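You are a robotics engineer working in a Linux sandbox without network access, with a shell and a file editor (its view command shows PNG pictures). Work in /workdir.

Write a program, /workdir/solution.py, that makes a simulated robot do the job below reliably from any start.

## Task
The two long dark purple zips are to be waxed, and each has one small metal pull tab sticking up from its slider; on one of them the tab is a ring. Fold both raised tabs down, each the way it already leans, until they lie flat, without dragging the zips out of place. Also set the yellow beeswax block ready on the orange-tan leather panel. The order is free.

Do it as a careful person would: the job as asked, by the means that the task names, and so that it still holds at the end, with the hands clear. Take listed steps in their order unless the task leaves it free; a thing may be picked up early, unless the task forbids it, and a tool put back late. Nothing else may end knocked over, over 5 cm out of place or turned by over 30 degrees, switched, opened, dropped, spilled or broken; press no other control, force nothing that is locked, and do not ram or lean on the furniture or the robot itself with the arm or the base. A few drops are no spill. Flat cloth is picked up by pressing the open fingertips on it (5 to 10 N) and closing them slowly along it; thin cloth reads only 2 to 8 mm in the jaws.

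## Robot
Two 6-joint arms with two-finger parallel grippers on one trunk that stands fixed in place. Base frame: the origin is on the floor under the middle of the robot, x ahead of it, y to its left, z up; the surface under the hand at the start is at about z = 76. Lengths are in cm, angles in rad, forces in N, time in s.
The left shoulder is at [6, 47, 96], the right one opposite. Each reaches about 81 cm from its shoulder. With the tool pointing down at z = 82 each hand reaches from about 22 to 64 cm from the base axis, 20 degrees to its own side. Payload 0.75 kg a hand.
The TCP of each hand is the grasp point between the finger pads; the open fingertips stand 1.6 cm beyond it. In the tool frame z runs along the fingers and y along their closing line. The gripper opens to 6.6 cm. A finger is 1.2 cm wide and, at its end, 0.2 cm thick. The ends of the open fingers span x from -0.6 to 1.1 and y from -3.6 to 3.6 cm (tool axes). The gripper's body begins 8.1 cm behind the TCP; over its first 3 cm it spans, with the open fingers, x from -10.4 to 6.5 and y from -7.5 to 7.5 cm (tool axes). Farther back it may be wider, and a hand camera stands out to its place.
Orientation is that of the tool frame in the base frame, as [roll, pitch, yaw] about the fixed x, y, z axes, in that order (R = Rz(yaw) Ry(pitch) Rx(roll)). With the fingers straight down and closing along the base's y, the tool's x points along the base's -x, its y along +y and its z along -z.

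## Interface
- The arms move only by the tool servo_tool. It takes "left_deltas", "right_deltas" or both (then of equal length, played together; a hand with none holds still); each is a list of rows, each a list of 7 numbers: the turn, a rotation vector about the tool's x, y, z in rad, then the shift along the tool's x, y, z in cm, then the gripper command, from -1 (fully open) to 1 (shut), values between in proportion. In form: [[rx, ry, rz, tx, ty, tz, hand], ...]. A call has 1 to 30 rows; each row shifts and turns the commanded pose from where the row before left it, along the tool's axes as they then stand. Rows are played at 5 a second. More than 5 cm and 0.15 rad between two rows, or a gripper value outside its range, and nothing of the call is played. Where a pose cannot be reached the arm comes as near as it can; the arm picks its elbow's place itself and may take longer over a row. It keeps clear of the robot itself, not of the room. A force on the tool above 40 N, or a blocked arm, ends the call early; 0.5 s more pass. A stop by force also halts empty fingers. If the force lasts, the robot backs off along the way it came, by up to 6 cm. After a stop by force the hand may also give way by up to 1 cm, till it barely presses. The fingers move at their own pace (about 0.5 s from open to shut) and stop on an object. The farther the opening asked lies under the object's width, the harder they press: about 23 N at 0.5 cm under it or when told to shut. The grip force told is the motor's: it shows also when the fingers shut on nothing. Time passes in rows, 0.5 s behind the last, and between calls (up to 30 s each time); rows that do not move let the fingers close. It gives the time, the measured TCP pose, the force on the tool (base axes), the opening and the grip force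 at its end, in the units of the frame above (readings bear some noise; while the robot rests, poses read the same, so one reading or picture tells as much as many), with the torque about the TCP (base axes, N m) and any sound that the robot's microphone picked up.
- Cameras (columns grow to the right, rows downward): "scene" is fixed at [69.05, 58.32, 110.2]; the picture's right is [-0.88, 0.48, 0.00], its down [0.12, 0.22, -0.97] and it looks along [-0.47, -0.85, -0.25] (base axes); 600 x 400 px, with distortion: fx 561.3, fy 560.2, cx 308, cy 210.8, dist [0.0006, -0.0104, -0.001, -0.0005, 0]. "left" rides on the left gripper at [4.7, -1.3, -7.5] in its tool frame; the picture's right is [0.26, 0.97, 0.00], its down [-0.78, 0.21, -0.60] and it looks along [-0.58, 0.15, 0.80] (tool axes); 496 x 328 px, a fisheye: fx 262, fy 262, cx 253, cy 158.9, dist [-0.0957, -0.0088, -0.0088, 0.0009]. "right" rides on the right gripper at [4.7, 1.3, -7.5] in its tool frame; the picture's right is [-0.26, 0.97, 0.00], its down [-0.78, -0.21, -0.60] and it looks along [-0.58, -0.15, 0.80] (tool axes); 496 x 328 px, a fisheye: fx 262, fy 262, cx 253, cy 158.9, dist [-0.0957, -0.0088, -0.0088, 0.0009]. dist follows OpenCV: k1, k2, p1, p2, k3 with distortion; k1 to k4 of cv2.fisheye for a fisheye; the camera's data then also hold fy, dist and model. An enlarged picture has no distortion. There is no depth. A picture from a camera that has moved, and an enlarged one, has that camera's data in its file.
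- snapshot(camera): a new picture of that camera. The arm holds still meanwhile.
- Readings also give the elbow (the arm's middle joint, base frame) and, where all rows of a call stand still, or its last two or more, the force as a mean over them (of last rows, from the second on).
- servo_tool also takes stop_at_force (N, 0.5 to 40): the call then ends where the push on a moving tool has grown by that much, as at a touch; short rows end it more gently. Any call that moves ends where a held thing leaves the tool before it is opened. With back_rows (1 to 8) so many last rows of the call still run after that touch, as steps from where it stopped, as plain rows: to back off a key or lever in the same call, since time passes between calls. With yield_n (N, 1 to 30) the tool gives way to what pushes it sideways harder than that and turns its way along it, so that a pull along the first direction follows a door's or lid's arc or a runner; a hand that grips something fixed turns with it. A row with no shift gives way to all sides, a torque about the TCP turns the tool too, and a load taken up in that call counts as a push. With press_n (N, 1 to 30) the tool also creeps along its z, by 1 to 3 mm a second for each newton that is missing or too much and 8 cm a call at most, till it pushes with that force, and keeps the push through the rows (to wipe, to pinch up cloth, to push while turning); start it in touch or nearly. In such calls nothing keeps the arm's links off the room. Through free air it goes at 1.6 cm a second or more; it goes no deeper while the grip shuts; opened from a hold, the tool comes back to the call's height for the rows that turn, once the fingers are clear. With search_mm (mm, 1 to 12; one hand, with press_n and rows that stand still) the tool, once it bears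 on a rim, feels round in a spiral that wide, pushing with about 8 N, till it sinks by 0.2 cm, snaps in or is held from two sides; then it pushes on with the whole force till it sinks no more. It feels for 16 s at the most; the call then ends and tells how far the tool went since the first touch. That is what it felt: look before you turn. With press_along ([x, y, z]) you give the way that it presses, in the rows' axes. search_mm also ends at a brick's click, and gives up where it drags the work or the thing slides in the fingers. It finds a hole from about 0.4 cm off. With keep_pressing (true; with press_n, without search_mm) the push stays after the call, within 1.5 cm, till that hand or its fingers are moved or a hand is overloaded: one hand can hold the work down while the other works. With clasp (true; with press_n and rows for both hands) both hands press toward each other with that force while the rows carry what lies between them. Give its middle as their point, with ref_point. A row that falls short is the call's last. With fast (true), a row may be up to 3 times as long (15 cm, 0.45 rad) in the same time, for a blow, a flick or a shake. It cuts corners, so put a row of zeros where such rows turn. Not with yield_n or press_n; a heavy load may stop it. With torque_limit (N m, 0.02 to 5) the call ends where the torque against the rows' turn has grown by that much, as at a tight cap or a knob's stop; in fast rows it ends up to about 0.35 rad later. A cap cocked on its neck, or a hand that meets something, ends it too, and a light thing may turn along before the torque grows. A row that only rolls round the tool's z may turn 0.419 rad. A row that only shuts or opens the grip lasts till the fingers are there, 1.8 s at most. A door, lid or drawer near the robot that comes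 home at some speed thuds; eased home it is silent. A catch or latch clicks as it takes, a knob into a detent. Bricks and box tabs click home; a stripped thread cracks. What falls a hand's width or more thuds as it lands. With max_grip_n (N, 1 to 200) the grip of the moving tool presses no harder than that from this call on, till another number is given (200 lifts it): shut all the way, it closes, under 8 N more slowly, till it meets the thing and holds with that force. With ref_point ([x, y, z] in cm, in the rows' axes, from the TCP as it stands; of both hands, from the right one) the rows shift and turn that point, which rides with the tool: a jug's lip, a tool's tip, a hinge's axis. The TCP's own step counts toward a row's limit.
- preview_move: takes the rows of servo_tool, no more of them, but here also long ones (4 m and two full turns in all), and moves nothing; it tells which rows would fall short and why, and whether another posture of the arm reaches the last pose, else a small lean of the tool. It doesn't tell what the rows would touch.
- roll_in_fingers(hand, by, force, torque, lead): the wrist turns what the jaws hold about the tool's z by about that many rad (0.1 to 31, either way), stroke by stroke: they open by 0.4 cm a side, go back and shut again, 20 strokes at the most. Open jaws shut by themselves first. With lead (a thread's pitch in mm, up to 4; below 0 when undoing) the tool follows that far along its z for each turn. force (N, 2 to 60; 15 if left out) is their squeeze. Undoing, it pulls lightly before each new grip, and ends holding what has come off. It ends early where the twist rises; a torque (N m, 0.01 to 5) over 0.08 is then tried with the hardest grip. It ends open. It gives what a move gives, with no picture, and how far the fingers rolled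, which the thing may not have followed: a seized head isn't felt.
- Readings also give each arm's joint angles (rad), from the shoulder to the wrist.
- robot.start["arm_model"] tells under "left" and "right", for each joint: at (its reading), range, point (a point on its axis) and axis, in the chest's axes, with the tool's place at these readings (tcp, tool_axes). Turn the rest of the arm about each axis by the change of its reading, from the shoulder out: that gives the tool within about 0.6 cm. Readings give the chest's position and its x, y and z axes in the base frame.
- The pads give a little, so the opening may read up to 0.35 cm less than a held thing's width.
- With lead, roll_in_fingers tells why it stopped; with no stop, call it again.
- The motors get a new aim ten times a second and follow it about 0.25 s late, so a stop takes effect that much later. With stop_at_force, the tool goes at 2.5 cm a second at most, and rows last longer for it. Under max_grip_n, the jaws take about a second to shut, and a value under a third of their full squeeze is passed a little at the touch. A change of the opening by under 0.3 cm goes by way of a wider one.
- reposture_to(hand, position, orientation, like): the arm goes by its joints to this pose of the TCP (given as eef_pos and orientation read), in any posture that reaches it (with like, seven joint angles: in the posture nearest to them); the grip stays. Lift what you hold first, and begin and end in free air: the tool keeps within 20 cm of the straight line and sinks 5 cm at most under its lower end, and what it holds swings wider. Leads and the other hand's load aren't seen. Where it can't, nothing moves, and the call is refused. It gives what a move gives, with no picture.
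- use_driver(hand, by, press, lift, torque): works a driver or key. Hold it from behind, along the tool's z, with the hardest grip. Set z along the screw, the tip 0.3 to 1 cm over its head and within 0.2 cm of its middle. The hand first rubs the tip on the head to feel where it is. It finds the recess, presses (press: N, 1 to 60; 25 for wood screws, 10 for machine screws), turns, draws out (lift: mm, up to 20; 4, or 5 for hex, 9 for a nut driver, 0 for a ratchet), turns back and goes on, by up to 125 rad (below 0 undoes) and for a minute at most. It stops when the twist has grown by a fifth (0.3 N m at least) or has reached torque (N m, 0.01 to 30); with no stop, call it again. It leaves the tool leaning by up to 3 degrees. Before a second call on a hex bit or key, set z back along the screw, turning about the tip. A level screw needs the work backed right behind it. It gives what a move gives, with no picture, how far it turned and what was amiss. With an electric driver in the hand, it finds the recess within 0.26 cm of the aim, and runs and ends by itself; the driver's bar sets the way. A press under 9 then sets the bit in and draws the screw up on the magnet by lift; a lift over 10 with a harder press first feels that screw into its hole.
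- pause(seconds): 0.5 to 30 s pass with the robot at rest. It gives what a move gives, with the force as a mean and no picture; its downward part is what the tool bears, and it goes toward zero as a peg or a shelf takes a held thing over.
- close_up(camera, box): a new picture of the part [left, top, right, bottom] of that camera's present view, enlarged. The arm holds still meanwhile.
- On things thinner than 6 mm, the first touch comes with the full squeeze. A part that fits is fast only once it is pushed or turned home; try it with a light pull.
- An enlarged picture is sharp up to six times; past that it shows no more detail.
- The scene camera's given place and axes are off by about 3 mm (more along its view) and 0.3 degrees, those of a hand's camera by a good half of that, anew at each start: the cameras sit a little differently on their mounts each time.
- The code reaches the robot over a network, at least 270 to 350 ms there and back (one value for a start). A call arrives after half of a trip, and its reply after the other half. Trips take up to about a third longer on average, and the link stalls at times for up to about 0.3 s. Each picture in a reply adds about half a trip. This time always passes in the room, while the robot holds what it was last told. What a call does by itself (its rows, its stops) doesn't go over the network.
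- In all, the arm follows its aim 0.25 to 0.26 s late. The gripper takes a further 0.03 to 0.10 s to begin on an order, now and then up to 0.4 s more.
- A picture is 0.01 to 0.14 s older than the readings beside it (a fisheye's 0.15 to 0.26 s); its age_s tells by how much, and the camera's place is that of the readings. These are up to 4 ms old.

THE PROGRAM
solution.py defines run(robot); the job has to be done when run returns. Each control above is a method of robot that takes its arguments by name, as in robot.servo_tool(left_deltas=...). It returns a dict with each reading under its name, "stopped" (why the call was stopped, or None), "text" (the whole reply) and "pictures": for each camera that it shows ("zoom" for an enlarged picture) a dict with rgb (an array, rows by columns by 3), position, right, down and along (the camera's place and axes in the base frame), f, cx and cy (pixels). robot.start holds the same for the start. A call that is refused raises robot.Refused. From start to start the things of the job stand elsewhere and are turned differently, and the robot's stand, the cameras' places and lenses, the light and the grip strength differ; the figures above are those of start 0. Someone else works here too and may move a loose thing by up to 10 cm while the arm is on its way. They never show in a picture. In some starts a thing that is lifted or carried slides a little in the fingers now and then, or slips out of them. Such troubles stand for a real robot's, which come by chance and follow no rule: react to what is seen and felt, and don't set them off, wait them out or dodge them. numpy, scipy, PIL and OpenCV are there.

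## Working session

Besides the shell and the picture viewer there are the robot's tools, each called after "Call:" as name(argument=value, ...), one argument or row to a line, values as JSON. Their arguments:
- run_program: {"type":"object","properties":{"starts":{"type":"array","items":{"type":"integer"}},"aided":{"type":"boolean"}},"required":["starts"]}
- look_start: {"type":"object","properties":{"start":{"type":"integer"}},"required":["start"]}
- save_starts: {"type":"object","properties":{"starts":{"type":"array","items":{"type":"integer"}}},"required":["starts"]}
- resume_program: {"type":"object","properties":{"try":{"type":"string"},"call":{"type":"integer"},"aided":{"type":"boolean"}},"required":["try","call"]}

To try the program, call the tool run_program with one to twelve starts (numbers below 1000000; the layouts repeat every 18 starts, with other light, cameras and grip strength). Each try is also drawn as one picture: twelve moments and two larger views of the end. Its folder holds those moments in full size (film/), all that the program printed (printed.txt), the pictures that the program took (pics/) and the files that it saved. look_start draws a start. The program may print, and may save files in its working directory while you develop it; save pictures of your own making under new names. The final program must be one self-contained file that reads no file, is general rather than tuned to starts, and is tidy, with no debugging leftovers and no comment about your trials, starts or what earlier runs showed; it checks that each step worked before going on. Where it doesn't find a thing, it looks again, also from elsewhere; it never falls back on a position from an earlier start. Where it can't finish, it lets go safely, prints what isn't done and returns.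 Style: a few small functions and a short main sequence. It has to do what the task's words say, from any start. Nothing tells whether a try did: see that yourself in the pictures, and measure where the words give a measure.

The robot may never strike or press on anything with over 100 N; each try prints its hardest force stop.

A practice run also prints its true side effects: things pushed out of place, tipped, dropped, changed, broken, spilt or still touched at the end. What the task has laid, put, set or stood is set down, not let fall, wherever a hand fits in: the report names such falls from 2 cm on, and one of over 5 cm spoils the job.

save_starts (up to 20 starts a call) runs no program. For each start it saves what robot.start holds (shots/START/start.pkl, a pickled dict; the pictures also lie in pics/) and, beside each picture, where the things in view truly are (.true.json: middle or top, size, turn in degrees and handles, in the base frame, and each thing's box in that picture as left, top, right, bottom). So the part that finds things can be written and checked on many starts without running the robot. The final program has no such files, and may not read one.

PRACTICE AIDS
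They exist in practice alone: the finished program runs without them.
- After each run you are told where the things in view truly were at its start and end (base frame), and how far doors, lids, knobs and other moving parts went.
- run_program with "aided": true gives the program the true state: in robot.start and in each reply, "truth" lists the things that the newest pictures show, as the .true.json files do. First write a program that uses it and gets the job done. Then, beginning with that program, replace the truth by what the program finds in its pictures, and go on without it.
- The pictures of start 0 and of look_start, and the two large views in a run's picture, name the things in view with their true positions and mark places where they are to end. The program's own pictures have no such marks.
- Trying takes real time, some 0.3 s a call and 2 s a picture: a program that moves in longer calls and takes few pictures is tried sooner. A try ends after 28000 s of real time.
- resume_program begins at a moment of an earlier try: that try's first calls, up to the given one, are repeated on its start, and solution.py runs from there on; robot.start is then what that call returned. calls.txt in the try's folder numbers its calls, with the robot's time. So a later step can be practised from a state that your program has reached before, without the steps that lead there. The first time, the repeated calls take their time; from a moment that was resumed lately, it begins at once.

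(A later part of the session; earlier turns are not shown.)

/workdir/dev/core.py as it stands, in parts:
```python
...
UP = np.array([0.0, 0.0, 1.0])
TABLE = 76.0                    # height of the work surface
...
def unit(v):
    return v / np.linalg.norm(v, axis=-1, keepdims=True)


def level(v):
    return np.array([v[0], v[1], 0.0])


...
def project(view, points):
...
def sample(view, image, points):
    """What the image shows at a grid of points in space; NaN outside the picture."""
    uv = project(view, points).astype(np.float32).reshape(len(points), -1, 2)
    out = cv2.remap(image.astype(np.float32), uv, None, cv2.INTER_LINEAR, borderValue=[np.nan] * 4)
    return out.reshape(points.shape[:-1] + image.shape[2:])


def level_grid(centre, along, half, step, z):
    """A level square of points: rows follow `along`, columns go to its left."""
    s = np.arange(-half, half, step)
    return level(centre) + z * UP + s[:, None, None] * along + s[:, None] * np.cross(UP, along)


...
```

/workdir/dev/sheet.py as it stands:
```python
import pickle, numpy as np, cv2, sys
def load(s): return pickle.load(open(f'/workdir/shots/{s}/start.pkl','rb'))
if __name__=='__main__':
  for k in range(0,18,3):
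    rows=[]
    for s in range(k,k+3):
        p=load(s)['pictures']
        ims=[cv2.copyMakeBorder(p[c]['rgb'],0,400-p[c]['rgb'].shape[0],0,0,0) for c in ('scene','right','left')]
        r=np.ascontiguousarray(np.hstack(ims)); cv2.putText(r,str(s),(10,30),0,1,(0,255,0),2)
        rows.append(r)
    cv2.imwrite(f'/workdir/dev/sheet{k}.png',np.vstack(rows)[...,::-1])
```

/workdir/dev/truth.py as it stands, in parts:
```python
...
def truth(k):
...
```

View /workdir/dev/v.png

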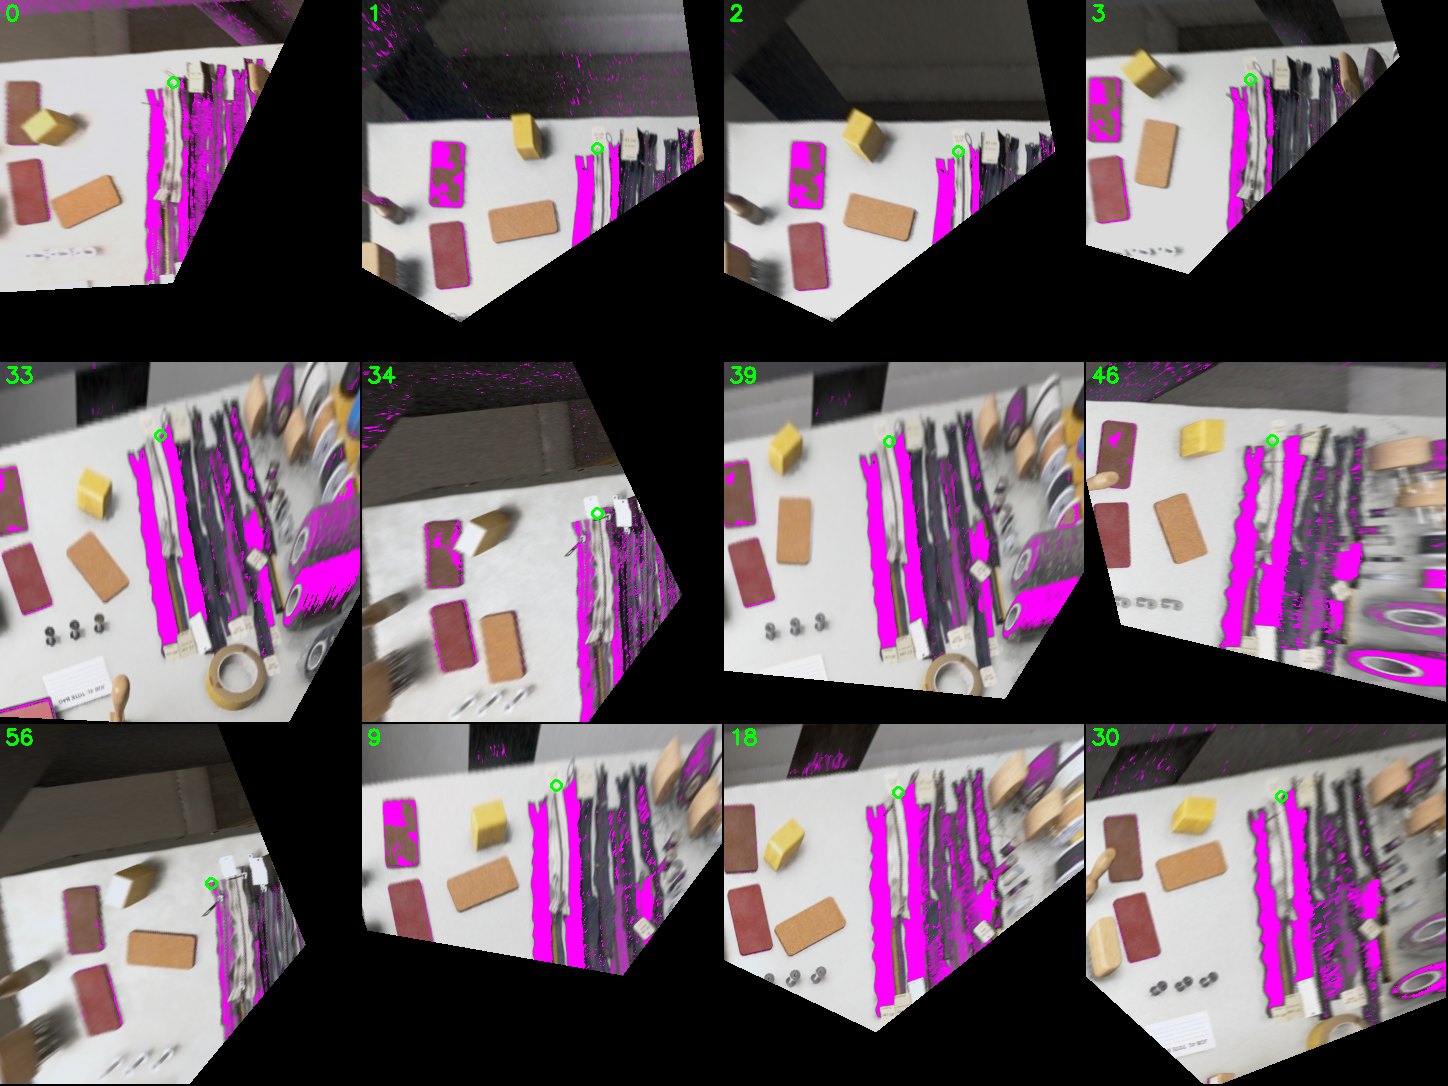

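```bash
cd /workdir/dev; cat > find3.py <<'E'
from core import *
import sys
STEP=0.25
LO,HI,SAT=[float(x) for x in sys.argv[1:4]] if len(sys.argv)>3 else (0.03,0.14,0.6)
def flatten(view, grid):
    """The view's colours at the grid's points, taking the table for white; black outside the picture."""
    rgb = np.nan_to_num(sample(view, ndi.gaussian_filter(view["rgb"].astype(np.float32), (0.8, 0.8, 0)), grid))
    grey = rgb.min(-1)
    return rgb / np.maximum(np.median(rgb[grey >= 0.8 * np.percentile(grey, 97)], 0), 1)

def purpleness(rgb):
    top = rgb.max(-1) + 0.03
    tinge = ((rgb[..., 0] + rgb[..., 2]) / 2 - rgb[..., 1]) / top
    return np.clip((tinge - LO) / (HI-LO), 0, 1) * (top < 0.55) * (rgb.min(-1) > SAT * rgb.max(-1)) * (rgb[..., 0] > rgb[..., 1])

def find_zips(view, dbg):
    middle = np.array([52., 0, 0])
    along, weight = np.array([1., 0, 0]), None
    for it in range(3):
        grid = level_grid(middle, along, 36, STEP, TABLE+0.2)
        rgb = flatten(view, grid)
        p = purpleness(rgb)
        def mean(image, first, last):
            out = ndi.uniform_filter(image.astype(float), ((last - first) / STEP, 9 / STEP), mode='constant')
            return ndi.shift(out, (-(first + last) / 2 / STEP, 0), order=0)
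        score = mean(p, 0, 10) * mean(rgb.min(-1) > 0.55, -5, -1) ** 2
        i, j = np.unravel_index(score.argmax(), score.shape)
        weight = ndi.gaussian_filter(p, 2 / STEP) * ndi.binary_erosion(rgb.any(-1), iterations=3)
        if it: weight *= np.linalg.norm(grid - grid[i, j] - 9 * along, axis=2) < 8
        slopes = np.reshape(np.gradient(np.sqrt(rgb.mean(-1))) * weight, (2, -1))
        x, y = np.linalg.eigh(slopes @ slopes.T)[1][:, 0]
        along = x * along + y * np.cross(UP, along)
        along *= np.sign(along[0])
    s2 = score.copy(); s2[np.linalg.norm(grid-grid[i,j],axis=2)<9]=0
    dbg.update(p=p, rgb=rgb, ij=(i,j), score=score.max(), second=s2.max())
    return grid[i, j] + 3.0 * along, along

if __name__=='__main__':
    import sys
    from sheet import load; from truth import *; from show import grid as sheet
    np.set_printoptions(precision=2,suppress=True,linewidth=200)
    ims=[];E=[]
    for s in range(72):
        v=load(s)['pictures']['scene']; t=truth(s); d={}
        c,a=find_zips(v,d); e=c-t['hinges'].mean(0)
        E.append([e@t['a'],e@t['b'],np.degrees(np.arcsin(a@t['b'])),d['score'],d['second']/d['score']])
        if max(abs(E[-1][0]),abs(E[-1][1]))>2.3 or E[-1][4]>0.65: print(s,np.array(E[-1]))
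    E=np.array(E); print(LO,HI,SAT,E.min(0),E.mean(0),E.max(0),E.std(0))
E
(python find3.py 0.03 0.14 0.6 & python find3.py 0.02 0.10 0.6 >o2 & python find3.py 0.03 0.18 0.58 >o3 & python find3.py 0.0 0.14 0.6 >o4; wait; cat o2 o3 o4); nproc
```

```text
0 [ 1.33  0.92 -1.25  0.28  0.85]
7 [-0.9   2.47 -9.29  0.32  0.54]
19 [ 2.4   0.05 -6.43  0.22  0.54]
25 [-0.85  2.43 -6.44  0.29  0.55]
30 [-0.27  2.54 -7.06  0.26  0.54]
34 [ 2.89  0.11 -9.24  0.13  0.65]
45 [-1.31  2.85 -5.86  0.36  0.47]
46 [-0.6   3.19 -5.96  0.35  0.48]
47 [ 1.67 -5.98 -1.28  0.21  0.6 ]
56 [  2.51  -5.03 -13.71   0.07   0.48]
67 [-1.05  2.35 -3.83  0.37  0.45]
0.03 0.14 0.6 [ -2.1   -5.98 -13.71   0.07   0.32] [ 0.1   0.09 -3.06  0.34  0.44] [2.89 3.19 0.47 0.44 0.85] [0.97 1.38 2.53 0.08 0.08]
0 [ 1.34  0.9  -1.35  0.4   0.96]
7 [-1.07  2.52 -9.83  0.36  0.57]
18 [-1.88  3.   -6.65  0.38  0.62]
19 [ 2.31 -0.2  -5.98  0.32  0.5 ]
25 [-0.94  2.37 -6.81  0.34  0.58]
29 [ 1.05 -0.18 -0.15  0.35  0.65]
30 [-0.28  2.51 -7.01  0.32  0.56]
34 [ 2.78  0.12 -8.65  0.23  0.58]
45 [-1.53  2.96 -6.27  0.4   0.51]
46 [-0.59  3.24 -6.2   0.4   0.49]
56 [  2.49  -5.03 -13.56   0.14   0.45]
67 [-1.03  2.59 -4.02  0.42  0.45]
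0.02 0.1 0.6 [ -2.1   -5.03 -13.56   0.14   0.34] [-0.01  0.21 -3.01  0.4   0.46] [2.78 3.24 0.71 0.48 0.96] [0.91 1.22 2.64 0.06 0.09]
0 [ 1.08  0.94 -0.74  0.21  0.84]
7 [-0.98  2.45 -9.04  0.27  0.53]
19 [ 2.42  0.05 -6.52  0.17  0.54]
25 [-0.88  2.42 -6.37  0.24  0.54]
30 [-0.27  2.55 -7.07  0.2   0.54]
34 [ 2.89  0.11 -9.27  0.1   0.65]
45 [-1.34  2.78 -5.66  0.3   0.44]
46 [-0.6   3.16 -5.5   0.29  0.46]
47 [ 1.67 -5.99 -1.24  0.16  0.6 ]
56 [  2.52  -5.02 -13.72   0.05   0.48]
0.03 0.18 0.58 [ -2.1   -5.99 -13.72   0.05   0.31] [ 0.11  0.06 -2.98  0.28  0.43] [2.89 3.16 0.48 0.39 0.84] [0.96 1.36 2.51 0.07 0.08]
0 [ 1.08  1.09 -0.6   0.33  0.95]
7 [-1.02  2.53 -9.97  0.35  0.56]
19 [ 2.32 -0.2  -6.04  0.27  0.49]
25 [-0.83  2.43 -6.62  0.32  0.55]
29 [ 1.08 -0.23 -0.19  0.3   0.69]
30 [-0.27  2.54 -7.14  0.29  0.55]
34 [ 2.71  0.   -8.75  0.2   0.54]
45 [-1.32  2.68 -5.99  0.38  0.45]
46 [-0.6   3.15 -6.26  0.38  0.5 ]
56 [  2.27  -5.25 -13.01   0.12   0.45]
67 [-1.03  2.57 -4.03  0.39  0.46]
0.0 0.14 0.6 [ -2.1   -5.25 -13.01   0.12   0.31] [ 0.02  0.16 -2.97  0.37  0.45] [2.71 3.15 1.08 0.47 0.95] [0.9  1.18 2.61 0.07 0.09]
2
```

```bash
cd /workdir/dev; cat > find3.py <<'E'
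from core import *
import sys
STEP=0.25
def flatten(view, grid):
    """The view's colours at the grid's points, taking the table for white; black outside the picture."""
    rgb = np.nan_to_num(sample(view, ndi.gaussian_filter(view["rgb"].astype(np.float32), (0.8, 0.8, 0)), grid))
    grey = rgb.min(-1)
    return rgb / np.maximum(np.median(rgb[grey >= 0.8 * np.percentile(grey, 97)], 0), 1)

def purpleness(rgb):
    top = rgb.max(-1)
    dark = (top > 0) & (top < 0.55) & (rgb.min(-1) > 0.6 * top)
    tinge = ((rgb[..., 0] + rgb[..., 2]) / 2 - rgb[..., 1]) / (top + 0.03)
    base = np.percentile(tinge[dark], P['pc']) if P['pc'] else 0
    return dark * np.clip((tinge - base - P['lo']) / P['w'] * (rgb[..., 0] > rgb[..., 1]), P['floor'], 1)

def find_zips(view, dbg):
    middle = np.array([52., 0, 0])
    along, weight = np.array([1., 0, 0]), None
    for it in range(3):
        grid = level_grid(middle, along, 36, STEP, TABLE+0.2)
        rgb = flatten(view, grid)
        p = purpleness(rgb)
        def mean(image, first, last):
            out = ndi.uniform_filter(image.astype(float), ((last - first) / STEP, 9 / STEP), mode='constant')
            return ndi.shift(out, (-(first + last) / 2 / STEP, 0), order=0)
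        score = mean(p, 0, P['L']) * np.minimum(mean(rgb.min(-1) > 0.55, -5, -1),P['cap']) ** P['pw']
        i, j = np.unravel_index(score.argmax(), score.shape)
        weight = ndi.gaussian_filter(p, 2 / STEP)**2 * ndi.binary_erosion(rgb.any(-1), iterations=3)
        if it: weight *= np.linalg.norm(grid - grid[i, j] - 10 * along, axis=2) < 8
        slopes = np.reshape(np.gradient(np.sqrt(rgb.mean(-1))) * weight, (2, -1))
        x, y = np.linalg.eigh(slopes @ slopes.T)[1][:, 0]
        along = x * along + y * np.cross(UP, along)
        along *= np.sign(along[0])
    s2 = score.copy(); s2[np.linalg.norm(grid-grid[i,j],axis=2)<9]=0
    dbg.update(p=p, rgb=rgb, ij=(i,j), score=score.max(), second=s2.max())
    return grid[i, j] + 3.0 * along, along

if __name__=='__main__':
    import sys
    from sheet import load; from truth import *; from show import grid as sheet
    np.set_printoptions(precision=2,suppress=True,linewidth=200)
    V=[(load(s)['pictures']['scene'],truth(s)) for s in range(72)]
    P0=dict(pc=50,lo=0.0,w=0.12,floor=0.1,L=10,cap=1,pw=2)
    for ch in eval(sys.argv[1]):
      P=dict(P0,**ch); E=[]; print('==',ch)
      for s,(v,t) in enumerate(V):
        d={}
        c,a=find_zips(v,d); e=c-t['hinges'].mean(0)
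        E.append([e@t['a'],e@t['b'],np.degrees(np.arcsin(a@t['b'])),d['score'],d['second']/d['score']])
        if max(abs(E[-1][0]),abs(E[-1][1]))>2.7 or E[-1][4]>0.68: print(s,np.array(E[-1]))
      E=np.array(E); print(E.min(0),E.mean(0),E.max(0),E.std(0))
E
export OMP_NUM_THREADS=1; (python find3.py "[{},dict(floor=0.2),dict(pw=1),dict(pc=30,lo=0.02)]" & python find3.py "[dict(cap=0.85),dict(floor=0),dict(L=14),dict(w=0.08,floor=0.15)]" >o2; wait; cat o2)
```

```text
== {}
0 [ 1.8   0.97 -2.66  0.19  0.77]
45 [-1.35  2.73 -5.61  0.36  0.45]
46 [-0.61  3.03 -6.51  0.35  0.48]
56 [ 3.02  0.05 -9.11  0.2   0.53]
[-2.06 -1.35 -9.11  0.19  0.31] [-0.01  0.26 -3.44  0.38  0.44] [3.02 3.03 0.27 0.5  0.77] [0.94 0.96 2.12 0.06 0.08]
== {'floor': 0.2}
0 [ 1.3   0.95 -2.53  0.21  0.82]
29 [ 1.03 -0.08 -1.44  0.31  0.69]
45 [-1.32  2.81 -5.81  0.36  0.46]
46 [-0.61  3.08 -6.94  0.36  0.49]
56 [ 2.8   0.03 -8.69  0.21  0.65]
[-1.83 -1.34 -8.9   0.21  0.31] [-0.04  0.25 -3.48  0.38  0.46] [2.8  3.08 0.23 0.5  0.82] [0.87 0.95 2.11 0.06 0.09]
== {'pw': 1}
0 [ 2.79  1.07 -3.07  0.21  0.8 ]
7 [-0.92  2.35 -8.46  0.42  0.73]
25 [-0.84  2.34 -5.72  0.38  0.79]
28 [ 1.79 -0.92 -0.79  0.3   0.77]
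29 [ 2.02 -0.07 -1.77  0.33  0.79]
30 [-0.09  2.3  -6.46  0.34  0.83]
34 [ 2.98  0.08 -8.35  0.27  0.65]
45 [-1.35  2.73 -5.61  0.38  0.69]
46 [-0.6   3.18 -6.7   0.37  0.78]
47 [ 1.25 -0.26 -2.27  0.28  0.68]
48 [-0.33  0.82 -4.79  0.4   0.72]
56 [ 3.02  0.05 -9.16  0.23  0.69]
57 [ 0.2   0.99 -5.74  0.35  0.7 ]
62 [-0.92  1.8  -6.07  0.39  0.71]
63 [-0.21  1.58 -5.7   0.37  0.68]
64 [-0.69  1.81 -3.86  0.38  0.7 ]
67 [-0.57  2.38 -4.2   0.37  0.73]
[-1.54 -0.99 -9.16  0.21  0.4 ] [ 0.45  0.48 -3.73  0.4   0.6 ] [3.02 3.18 0.01 0.52 0.83] [1.05 0.94 1.98 0.06 0.09]
== {'pc': 30, 'lo': 0.02}
0 [ 1.55  0.94 -2.67  0.2   0.79]
45 [-1.35  2.72 -5.61  0.36  0.45]
46 [-0.59  3.23 -6.64  0.35  0.48]
56 [ 3.05  0.05 -9.2   0.16  0.54]
[-2.06 -1.32 -9.2   0.16  0.32] [-0.04  0.24 -3.45  0.37  0.44] [3.05 3.23 0.17 0.49 0.79] [0.9  0.96 2.08 0.06 0.08]
== {'cap': 0.85}
0 [ 3.27  0.94 -3.5   0.17  0.8 ]
19 [ 2.91  0.02 -7.5   0.26  0.53]
28 [ 2.76 -0.74 -1.52  0.24  0.65]
29 [ 2.52 -0.07 -1.86  0.27  0.73]
34 [ 3.07  0.1  -8.26  0.22  0.55]
46 [ 0.64  2.98 -5.81  0.3   0.57]
56 [ 3.24 -0.   -9.29  0.19  0.53]
[-0.99 -0.74 -9.29  0.17  0.34] [ 1.1   0.52 -4.08  0.33  0.49] [ 3.27  2.98 -0.84  0.42  0.8 ] [0.95 0.87 1.8  0.05 0.08]
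== {'floor': 0}
0 [ 1.8   1.   -2.63  0.18  0.72]
46 [-0.6   3.14 -6.25  0.35  0.48]
56 [ 2.9   0.1  -9.61  0.2   0.5 ]
[-2.07 -1.09 -9.61  0.18  0.31] [-0.04  0.24 -3.39  0.37  0.44] [2.9  3.14 0.3  0.5  0.72] [0.9  0.93 2.11 0.07 0.07]
== {'L': 14}
0 [ 1.05  0.96 -2.34  0.21  0.76]
46 [-0.62  3.01 -6.47  0.35  0.49]
[-2.31 -1.26 -8.48  0.21  0.26] [-0.28  0.32 -3.29  0.39  0.44] [1.13 3.01 0.4  0.5  0.76] [0.72 0.95 2.09 0.06 0.09]
== {'w': 0.08, 'floor': 0.15}
0 [ 1.8   0.95 -2.76  0.28  0.8 ]
6 [ 0.71  2.18 -4.25  0.44  0.76]
14 [-0.3  -0.41 -1.43  0.5   0.72]
18 [-1.9   2.76 -6.43  0.36  0.59]
29 [ 0.77 -0.   -1.78  0.39  0.77]
45 [-1.55  3.08 -6.03  0.39  0.54]
46 [-0.62  3.   -6.81  0.4   0.49]
47 [-0.44 -0.28 -0.91  0.33  0.69]
56 [ 3.02  0.06 -8.99  0.29  0.52]
67 [-1.06  2.73 -4.39  0.4   0.47]
[-2.05 -1.09 -9.18  0.28  0.32] [-0.12  0.3  -3.37  0.42  0.48] [3.02 3.08 0.47 0.54 0.8 ] [0.84 0.98 2.2  0.05 0.1 ]
```

```bash
cd /workdir/dev; cat > find4.py <<'E'
from core import *
from find3 import flatten
from collections import namedtuple
Thing = namedtuple("Thing", "name size darkest lightest")
WAX = Thing("wax", (6.0, 4.0, 2.0), (36, 0.25, 0.15), (72, 1.0, 2.0))
PANEL = Thing("panel", (13.0, 6.6, 0.3), (19, 0.40, 0.50), (36, 0.9, 2.0))

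def locate(view, thing, centre, half, step, dbg=None):
    length, width, height = thing.size
    ahead = np.array([1.0, 0, 0])
    mask = True
    for z in (0.1, 0.9):
        grid = level_grid(centre, ahead, half, step, TABLE + z * height)
        hsv = cv2.cvtColor(flatten(view, grid), cv2.COLOR_RGB2HSV)
        mask = mask & ((hsv > thing.darkest) & (hsv < thing.lightest)).all(-1)
    mask = ndi.binary_opening(mask, iterations=round(0.3 / step))
    labels, n = ndi.label(ndi.binary_dilation(mask, iterations=round(0.3 / step)))
    found = []
    for i in range(n):
        points = grid[mask & (labels == i + 1)][:, :2].astype(np.float32)
        (x, y), sides, angle = cv2.minAreaRect(points)
        angle = np.radians(angle + 90 * (sides[1] > sides[0]))
        off = np.hypot(max(sides) + step - length, min(sides) + step - width)
        found.append((off, np.array([x, y, TABLE]), np.array([np.cos(angle), np.sin(angle), 0]), max(sides)+step, min(sides)+step, len(points)*step*step/length/width))
    if dbg is not None: dbg.update(mask=mask,rgb=flatten(view,grid))
    return sorted(found, key=lambda f: f[0])

if __name__=='__main__':
    from sheet import load; from truth import *
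    np.set_printoptions(precision=2,suppress=True,linewidth=200)
    EE=[]
    for s in range(72):
        v=load(s)['pictures']['scene']; t=truth(s); row=[]
        for th,c,yaw in ((WAX,t['wax'],t['wyaw']),(PANEL,t['panel'],t['pyaw'])):
            f=locate(v,th,np.array([48.,-8,0]),30,0.15)
            if not f: row.append(np.full(8,np.nan)); continue
            off,p,u,L,W,fill=f[0]; d=unit(level(c-v['position'])); e=level(p-c)
            row.append(np.array([e@d,e@np.cross(UP,d),(np.degrees(np.arctan2(u[1],u[0]))-yaw+90)%180-90,L,W,fill,off,f[1][0] if len(f)>1 else 9]))
        print(s,*row); EE.append(row)
    EE=np.array(EE); print(np.nanmedian(EE,0),np.nanstd(EE,0))
E
python find4.py
```

```text
0 [1.29 0.07 3.66 3.62 1.16 0.14 3.71 9.  ] [-0.78  0.07  0.25 12.87  6.46  0.91  0.19  8.4 ]
1 [1.67 0.1  3.34 6.85 3.69 0.81 0.91 9.  ] [ 1.04 -0.11 -0.61 12.99  6.46  0.93  0.14  9.11]
2 [ 2.44  1.23 23.99  7.06  2.99  0.45  1.47  9.  ] [ 1.01  0.43 -0.26 12.89  6.57  0.94  0.11  9.  ]
3 [ 0.82 -0.28 -0.01  6.1   5.64  0.59  1.65  9.  ] [ 0.21  0.12 -0.39 12.9   6.02  0.86  0.59 10.53]
4 [ 2.13  0.35 -0.46  5.13  1.16  0.19  2.97  6.42] [ 0.31  0.17  0.04 13.07  6.15  0.89  0.45 12.52]
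5 [-0.73 -0.19 -0.87  6.57  4.14  1.01  0.59  9.  ] [-0.51 -0.19 -0.07 12.94  6.41  0.9   0.19  7.47]
6 [-0.37 -0.06  0.    6.2   4.07  0.96  0.21  6.42] [-0.88 -0.17  0.2  13.06  6.52  0.94  0.1   7.89]
7 [0.67 0.28 1.43 6.93 4.24 0.85 0.96 9.  ] [ 0.28  0.18  0.04 13.02  6.52  0.93  0.09  3.18]
8 [1.46 0.4  0.47 6.34 4.36 0.67 0.5  9.  ] [ 1.01  0.32 -0.48 12.93  6.68  0.95  0.11  9.  ]
9 [ 2.53  0.78 24.51  7.15  3.78  0.53  1.17  6.42] [ 1.44  0.04  0.64 13.21  6.29  0.92  0.37 11.9 ]
10 [0.53 0.56 3.19 7.63 4.1  1.01 1.64 9.  ] [ 0.06  0.44  0.2  12.54  6.67  0.92  0.47  7.24]
11 [ 0.72 -0.59 20.47  7.02  3.74  0.67  1.05  9.  ] [ 0.43 -0.79 -0.14 12.78  6.47  0.91  0.26  8.94]
12 [ 0.01 -0.22  0.36  5.89  4.58  1.04  0.59  9.  ] [ 0.12 -0.29  0.13 12.98  6.41  0.91  0.19 12.59]
13 [ 0.71  0.35 -1.26  6.73  4.27  0.94  0.78  9.  ] [ 0.05  0.27  0.31 12.96  6.52  0.94  0.09 12.41]
14 [1.62 0.39 2.31 4.73 3.35 0.56 1.43 9.  ] [ 0.55  0.15 -0.29 12.7   6.51  0.92  0.31  4.65]
15 [ 0.48 -0.15  0.58  6.05  4.54  1.05  0.54  9.  ] [ 0.32 -0.17 -0.17 13.    6.52  0.95  0.08  8.16]
16 [ 2.29 -0.03  2.09  7.29  6.74  1.37  3.03  9.  ] [ 1.24  0.03  0.37 12.98  6.37  0.92  0.23 10.43]
17 [ 0.46  0.56 -0.24  6.66  4.92  1.06  1.13  9.  ] [-0.16  0.35 -0.22 13.13  6.61  0.97  0.13 12.59]
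18 [ 1.55  0.38 10.    7.04  4.07  0.87  1.05  9.  ] [ 1.13  0.05  0.04 13.19  6.69  0.97  0.21  9.03]
19 [nan nan nan nan nan nan nan nan] [ 0.57  0.38 -0.16 12.33  6.49  0.89  0.68  9.  ]
20 [ 0.39  1.08 21.75  6.82  3.03  0.45  1.27  9.  ] [-0.41  0.45  0.26 12.48  6.46  0.9   0.54  7.66]
21 [0.52 0.13 0.54 6.95 4.54 0.75 1.1  9.  ] [ 0.37  0.03  0.12 12.68  6.69  0.94  0.33  7.03]
22 [ 0.99 -0.54 -0.46  6.27  4.69  0.78  0.74  9.  ] [ 0.9  -0.46 -0.29 13.09  6.38  0.93  0.24 13.05]
23 [-0.11 -0.26  2.31  6.68  4.06  0.78  0.68  9.  ] [-0.13 -0.37 -0.07 12.81  6.34  0.9   0.32  6.29]
24 [nan nan nan nan nan nan nan nan] [ 0.5   0.06  0.54 12.55  6.57  0.91  0.45  9.  ]
25 [0.39 0.29 1.44 6.86 4.11 0.88 0.86 9.  ] [ 0.34  0.17  1.38 13.17  6.52  0.95  0.19  3.5 ]
26 [ 3.11  0.28 87.05  4.11  2.47  0.36  2.43  6.27] [ 0.77  0.29 -0.38 12.67  6.53  0.92  0.33  9.  ]
27 [ 0.94 -0.36  4.04  6.59  4.19  0.88  0.62  5.8 ] [ 0.74 -0.49  0.95 13.15  6.56  0.96  0.16  6.91]
28 [ 0.62  1.29 53.3   4.9   2.57  0.32  1.8   9.  ] [ 1.08  0.15 -0.11 12.69  6.33  0.88  0.41 13.81]
29 [3.32 0.49 2.43 2.9  1.29 0.12 4.12 9.  ] [ 0.65  0.38  0.22 12.8   6.37  0.89  0.31  8.85]
30 [ 0.4  -0.12  0.05  6.6   4.93  1.22  1.11  2.97] [ 0.29 -0.16  0.13 12.92  6.54  0.94  0.1   3.74]
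31 [ 0.73 -0.1  -0.48  6.77  4.86  1.    1.15  9.  ] [ 0.25 -0.27  0.31 12.92  6.68  0.96  0.11  6.04]
32 [ 1.25  0.14 -0.03  6.54  4.89  1.16  1.04  9.  ] [ 0.99  0.27  0.34 13.15  6.33  0.93  0.31  9.  ]
33 [0.97 0.32 1.4  6.14 5.05 1.09 1.06 9.  ] [ 0.72  0.12  0.2  12.78  6.51  0.92  0.24  7.32]
34 [ 37.47  -5.3  -21.31   2.3    1.03   0.07   4.74   6.09] [ 2.15  0.26 -0.4  13.24  6.14  0.89  0.52  9.  ]
35 [ 1.65  0.07 -1.43  6.93  5.25  1.19  1.55  9.  ] [ 0.74 -0.   -0.96 13.23  6.65  0.98  0.23  9.15]
36 [ 1.84 -0.62 -3.24  6.13  2.5   0.46  1.5   5.27] [ 0.49  0.03 -0.15 13.01  6.57  0.94  0.03  9.1 ]
37 [-0.23  0.05  0.81  6.81  4.34  1.1   0.88  9.  ] [-0.47  0.02 -0.25 12.83  6.37  0.91  0.29 10.59]
38 [ 0.9  -0.37  5.8   6.5   4.44  0.71  0.67  9.  ] [ 0.63 -0.36  0.07 12.67  6.57  0.93  0.33 12.31]
39 [ 0.34  0.02 10.    7.26  3.97  0.93  1.26  9.  ] [-0.16 -0.34  0.01 12.64  6.57  0.92  0.36  7.29]
40 [ 0.24  0.23 -1.01  6.17  4.46  0.83  0.49  9.  ] [ 0.13  0.05  0.04 12.99  6.33  0.9   0.27  9.  ]
41 [-0.13  0.18  2.31  6.18  3.52  0.54  0.51  5.65] [-0.25 -0.12  0.24 12.4   6.51  0.9   0.61  9.2 ]
42 [0.29 0.86 3.81 7.04 4.21 0.95 1.06 9.  ] [-0.04  0.93  0.48 12.82  6.55  0.93  0.19 10.76]
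43 [1.01 0.5  1.43 4.24 2.63 0.4  2.23 9.  ] [-0.26  0.42  0.31 12.65  6.62  0.93  0.35 12.35]
44 [0.63 0.16 0.74 6.04 4.34 0.77 0.34 5.98] [ 0.23 -0.01 -0.04 13.    6.56  0.95  0.04 12.55]
45 [1.46 0.43 4.04 6.88 4.15 0.88 0.89 9.  ] [ 1.28  0.34  0.42 13.09  6.69  0.98  0.12  8.59]
46 [ 0.98 -0.09 -2.    6.3   4.95  1.17  1.    9.  ] [ 0.77 -0.1  -0.57 13.1   6.51  0.94  0.13  7.46]
47 [ 11.52 -11.09  62.69   3.8    1.24   0.1    3.53   3.76] [ 0.92 -0.58  0.14 12.83  6.28  0.88  0.36 12.7 ]
48 [-0.51  0.19  0.05  6.41  4.29  1.04  0.51  9.  ] [-0.59  0.19  0.13 12.73  6.56  0.93  0.27  9.  ]
49 [-0.27 -0.2  -0.05  6.72  4.37  1.07  0.81  9.  ] [-0.23 -0.3   0.31 12.84  6.6   0.94  0.16  5.67]
50 [1.24 0.27 0.78 4.86 3.52 0.6  1.24 5.37] [ 0.01  0.01 -0.17 12.91  6.64  0.95  0.1  12.11]
51 [-0.43 -0.2  -0.27  6.4   4.18  0.82  0.43  9.  ] [-0.37 -0.25 -0.01 12.52  6.58  0.92  0.49  8.73]
52 [ 0.56 -0.21  4.04  6.95  4.95  0.85  1.35  9.  ] [ 0.43 -0.06 -0.06 12.84  6.54  0.94  0.17  8.56]
53 [ 0.42 -0.08  1.74  7.03  4.41  1.    1.11  9.  ] [ 0.2  -0.1  -0.56 12.8   6.69  0.95  0.22  7.46]
54 [ 1.02 -0.15 -1.31  6.47  4.52  0.89  0.7   9.  ] [ 0.9  -0.1   0.25 13.1   6.42  0.94  0.21  7.2 ]
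55 [ 0.75  0.61 -1.73  7.15  4.54  1.22  1.27  9.  ] [ 0.21  0.51 -0.47 13.06  6.45  0.93  0.16  7.68]
56 [36.46 12.45 37.13  3.78  3.39  0.33  2.3   3.69] [ 1.48  0.18  0.26 12.74  6.26  0.88  0.43  9.  ]
57 [ 0.13  0.35 10.    7.47  3.86  0.98  1.47  9.  ] [-0.14  0.    0.2  12.78  6.53  0.93  0.23  8.16]
58 [ 2.54  0.31 -2.31  6.59  6.3   1.29  2.37  9.  ] [ 1.32  0.33  0.04 13.17  6.41  0.94  0.26  5.25]
59 [ 0.53  0.28 -1.87  6.35  4.83  0.84  0.9   9.  ] [ 0.47  0.3   0.1  12.73  6.58  0.93  0.27  8.66]
60 [ 0.6  -0.3   2.49  7.49  4.21  1.16  1.51  4.47] [-0.07 -0.45  0.36 12.94  6.39  0.92  0.22  3.69]
61 [2.48 0.24 1.43 5.32 1.96 0.33 2.15 5.56] [ 0.76  0.29  0.14 12.79  6.66  0.95  0.22  9.  ]
62 [0.35 0.51 0.47 6.25 4.86 1.13 0.89 9.  ] [ 0.2   0.44 -0.48 13.11  6.63  0.96  0.12  4.3 ]
63 [ 0.51  0.76 17.26  7.14  3.96  0.81  1.14  9.  ] [ 0.25  0.1   0.42 12.87  6.65  0.95  0.14  8.11]
64 [0.76 0.31 0.39 6.36 4.66 1.14 0.76 9.  ] [ 0.7   0.22  0.63 13.19  6.63  0.97  0.19  9.4 ]
65 [ 1.29  0.83 -0.05  5.71  4.27  0.63  0.39  9.  ] [ 0.68  0.53  0.22 12.68  6.55  0.93  0.32  4.95]
66 [1.24 0.46 0.74 5.71 4.74 0.95 0.79 9.  ] [ 1.06  0.21 -0.07 13.35  6.47  0.95  0.37  9.  ]
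67 [0.91 0.08 1.1  6.16 4.62 1.09 0.64 9.  ] [ 0.72  0.07  0.   13.07  6.54  0.95  0.09  8.48]
68 [ 0.29 -0.12  2.31  6.02  4.35  0.77  0.35  6.42] [ 0.13  0.12 -0.29 12.8   6.16  0.88  0.49  9.  ]
69 [-0.33 -0.37 -0.51  6.56  4.21  0.96  0.6   1.19] [-0.38 -0.17  0.2  12.89  6.61  0.94  0.11  9.52]
70 [ 25.7   20.22 -44.99   3.19   0.96   0.08   4.14   4.48] [ 0.66 -0.17  0.01 12.99  6.06  0.86  0.54  9.  ]
71 [-0.36 -0.21  0.61  6.65  5.26  1.11  1.42  9.  ] [-0.64 -0.38  0.2  12.4   6.22  0.86  0.71  7.13]
[[ 0.74  0.17  0.8   6.49  4.23  0.86  1.06  9.  ]
 [ 0.35  0.06  0.05 12.9   6.52  0.93  0.23  9.  ]] [[ 6.79  3.2  16.59  1.14  1.17  0.32  0.96  1.84]
 [ 0.59  0.3   0.36  0.22  0.15  0.03  0.16  2.4 ]]
```

```bash
cd /workdir/dev; cat > wx.py <<'E'
from core import *
from find3 import flatten
from sheet import load; from truth import *; from show import grid as sheet
ims=[]
np.set_printoptions(precision=2,suppress=True,linewidth=200)
for s in (0,2,4,19,24,26,28,29,34,47,56,70):
    v=load(s)['pictures']['scene']; t=truth(s)
    u,w=project(v,t['wax']).astype(int)
    g=level_grid(np.array([48.,-8,0]),np.array([1.,0,0]),30,0.3,TABLE)
    rgb=np.nan_to_num(sample(v,v['rgb'],g)); grey=rgb.min(-1); white=np.median(rgb[grey >= 0.8 * np.percentile(grey, 97)], 0)
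    crop=v['rgb'][w-24:w+24,u-36:u+36]
    hsv=cv2.cvtColor((ndi.gaussian_filter(crop.astype(np.float32),(.8,.8,0))/white).astype(np.float32),cv2.COLOR_RGB2HSV)
    hue=cv2.applyColorMap(np.clip((hsv[...,0]-15)/45*255,0,255).astype(np.uint8),cv2.COLORMAP_JET)[...,::-1]*(hsv[...,1:2]>0.2)
    ims+= [cv2.resize(x,None,fx=3.5,fy=3.5,interpolation=cv2.INTER_NEAREST) for x in (crop,hue,np.repeat((hsv[...,1:2]*255).astype(np.uint8),3,2))]
    ax=np.array([np.cos(np.radians(t['wyaw'])),np.sin(np.radians(t['wyaw'])),0]); 
    out=[]
    for n,d in ((ax,3),(-ax,3),(np.cross(UP,ax),2),(-np.cross(UP,ax),2)):
        if n@unit(v['position']-t['wax'])>0.3:
            a,b=(project(v,t['wax']+d*n)-[u-36,w-24]).round().astype(int); out.append(hsv[b,a])
    print(s,*out)
sheet(ims,6)
E
python wx.py
```

```text
0 [30.91  0.68  0.45] [29.87  0.77  0.52]
2 [43.92  0.6   0.97] [33.09  0.54  0.2 ]
4 [35.38  0.3   0.33] [32.03  0.57  0.28]
19 [33.27  0.65  0.3 ]
24 [34.68  0.71  0.21]
26 [34.73  0.68  0.28]
28 [37.4   0.62  0.82] [35.24  0.51  0.3 ]
29 [31.07  0.71  0.43] [32.25  0.63  0.3 ]
34 [35.59  0.69  0.28] [35.21  0.63  0.34]
47 [31.39  0.26  0.45] [33.01  0.66  0.21]
56 [35.47  0.72  0.2 ] [33.31  0.64  0.29]
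70 [34.81  0.37  0.27] [33.36  0.61  0.24]
```

View /workdir/dev/v.png

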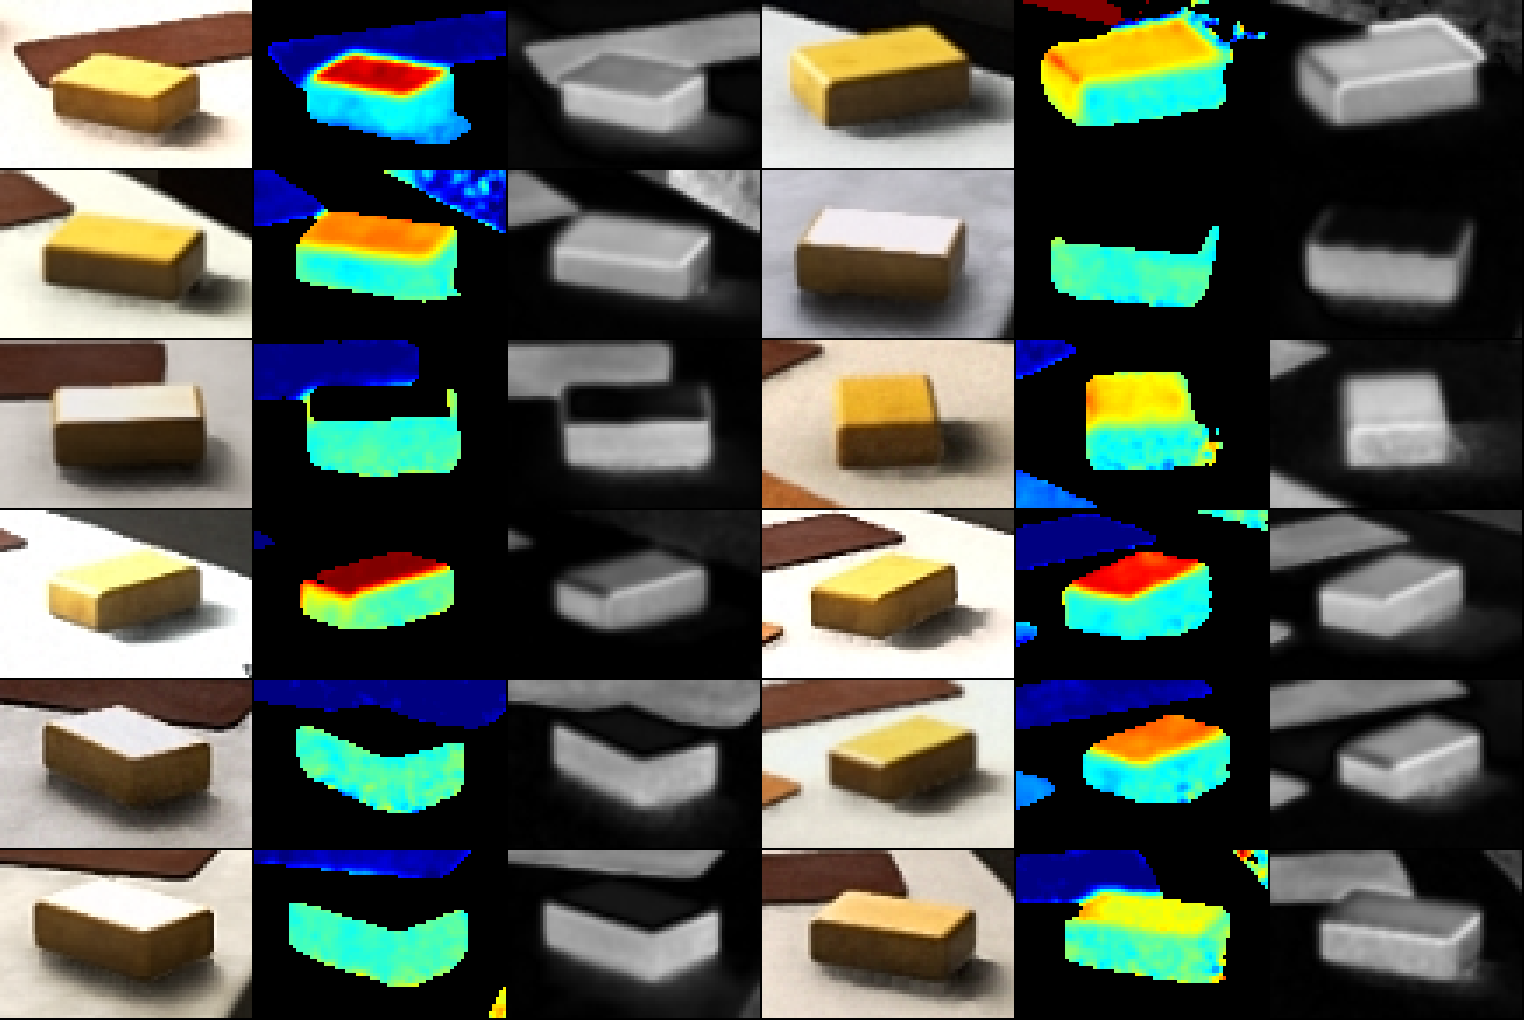

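```bash
cd /workdir/dev; cat > wx2.py <<'E'
from core import *
from find3 import flatten
from sheet import load; from truth import *; from show import grid as sheet
ims=[]
np.set_printoptions(precision=2,suppress=True,linewidth=200)
R=[]
for s in range(72):
    v=load(s)['pictures']['right']; t=truth(s)
    g=level_grid(np.array([48.,-12,0]),np.array([-1.,0,0]),26,0.25,TABLE+1)
    rgb=flatten(v,g); hsv=cv2.cvtColor(rgb.astype(np.float32),cv2.COLOR_RGB2HSV)
    raw=np.nan_to_num(sample(v,v['rgb'],g)); grey=raw.min(-1); white=np.median(raw[grey >= 0.8 * np.percentile(grey, 97)], 0)
    out=[]
    for c in (t['wax'],t['panel']):
        m=(np.linalg.norm((g-c)[...,:2],axis=2)<3.5)&(hsv[...,1]>0.15)&(hsv[...,2]>0.6)
        out.append(np.median(hsv[m],0) if m.sum()>30 else np.full(3,np.nan))
    R.append((s,white,*out)); ims.append(raw)
R2=sorted(R,key=lambda r:-np.nan_to_num(r[3][0]))
for r in R2[:16]: print(*r)
print()
R3=sorted(R,key=lambda r:np.nan_to_num(r[2][1],nan=9))
for r in R3[:8]: print(*r)
print()
for r in sorted(R,key=lambda r:np.nan_to_num(r[2][0],nan=99))[:6]: print(*r)
sheet([ims[r[0]] for r in R2[:8]+R3[:8]],8)
E
python wx2.py
```

```text
43 [254.5  254.33 253.52] [41.19  0.31  0.92] [50.68  0.38  1.  ]
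38 [254.48 254.42 254.35] [58.45  0.35  0.99] [38.34  0.52  1.  ]
28 [254.69 254.59 254.44] [59.43  0.17  1.  ] [37.1  0.5  1. ]
52 [251.9  253.59 254.53] [59.01  0.38  1.  ] [36.5   0.49  1.  ]
1 [250.46 252.72 253.18] [nan nan nan] [36.15  0.39  1.  ]
44 [253.09 249.19 249.87] [45.63  0.23  0.98] [36.14  0.43  1.  ]
17 [254.63 254.75 254.68] [49.39  0.27  0.92] [35.59  0.54  1.  ]
35 [215.72 221.09 224.88] [59.75  0.35  1.02] [35.24  0.48  1.  ]
22 [245.42 244.72 242.63] [51.41  0.56  0.99] [34.95  0.58  0.99]
25 [254.75 254.73 254.66] [59.89  0.43  1.  ] [34.51  0.55  0.99]
62 [245.95 244.   244.97] [59.96  0.25  1.01] [34.38  0.58  0.99]
30 [223.87 220.   222.15] [59.35  0.33  1.01] [34.23  0.6   1.  ]
55 [243.41 239.01 237.55] [57.57  0.28  0.98] [34.19  0.51  0.98]
36 [252.99 244.   239.17] [48.07  0.61  0.99] [33.99  0.6   0.99]
51 [245.66 243.9  241.55] [59.77  0.31  1.  ] [33.85  0.51  0.98]
66 [235.61 226.47 221.94] [59.69  0.28  1.02] [33.65  0.62  1.  ]

28 [254.69 254.59 254.44] [59.43  0.17  1.  ] [37.1  0.5  1. ]
4 [241.54 250.98 254.01] [59.79  0.19  0.97] [32.82  0.6   0.96]
48 [254.63 251.43 254.9 ] [59.63  0.2   1.  ] [33.1   0.51  1.  ]
44 [253.09 249.19 249.87] [45.63  0.23  0.98] [36.14  0.43  1.  ]
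62 [245.95 244.   244.97] [59.96  0.25  1.01] [34.38  0.58  0.99]
17 [254.63 254.75 254.68] [49.39  0.27  0.92] [35.59  0.54  1.  ]
45 [254.95 254.91 254.86] [59.97  0.27  1.  ] [33.45  0.59  1.  ]
55 [243.41 239.01 237.55] [57.57  0.28  0.98] [34.19  0.51  0.98]

43 [254.5  254.33 253.52] [41.19  0.31  0.92] [50.68  0.38  1.  ]
26 [239.35 238.   229.69] [44.27  0.72  0.98] [27.2   0.68  0.79]
58 [222.48 222.53 215.76] [44.8   0.77  1.03] [26.17  0.66  0.84]
15 [219.19 226.43 226.85] [45.23  0.67  1.05] [25.77  0.65  0.81]
64 [194.84 189.19 182.56] [45.33  0.69  1.05] [26.79  0.65  0.82]
40 [227.89 233.85 234.98] [45.35  0.73  0.98] [26.45  0.65  0.82]
```

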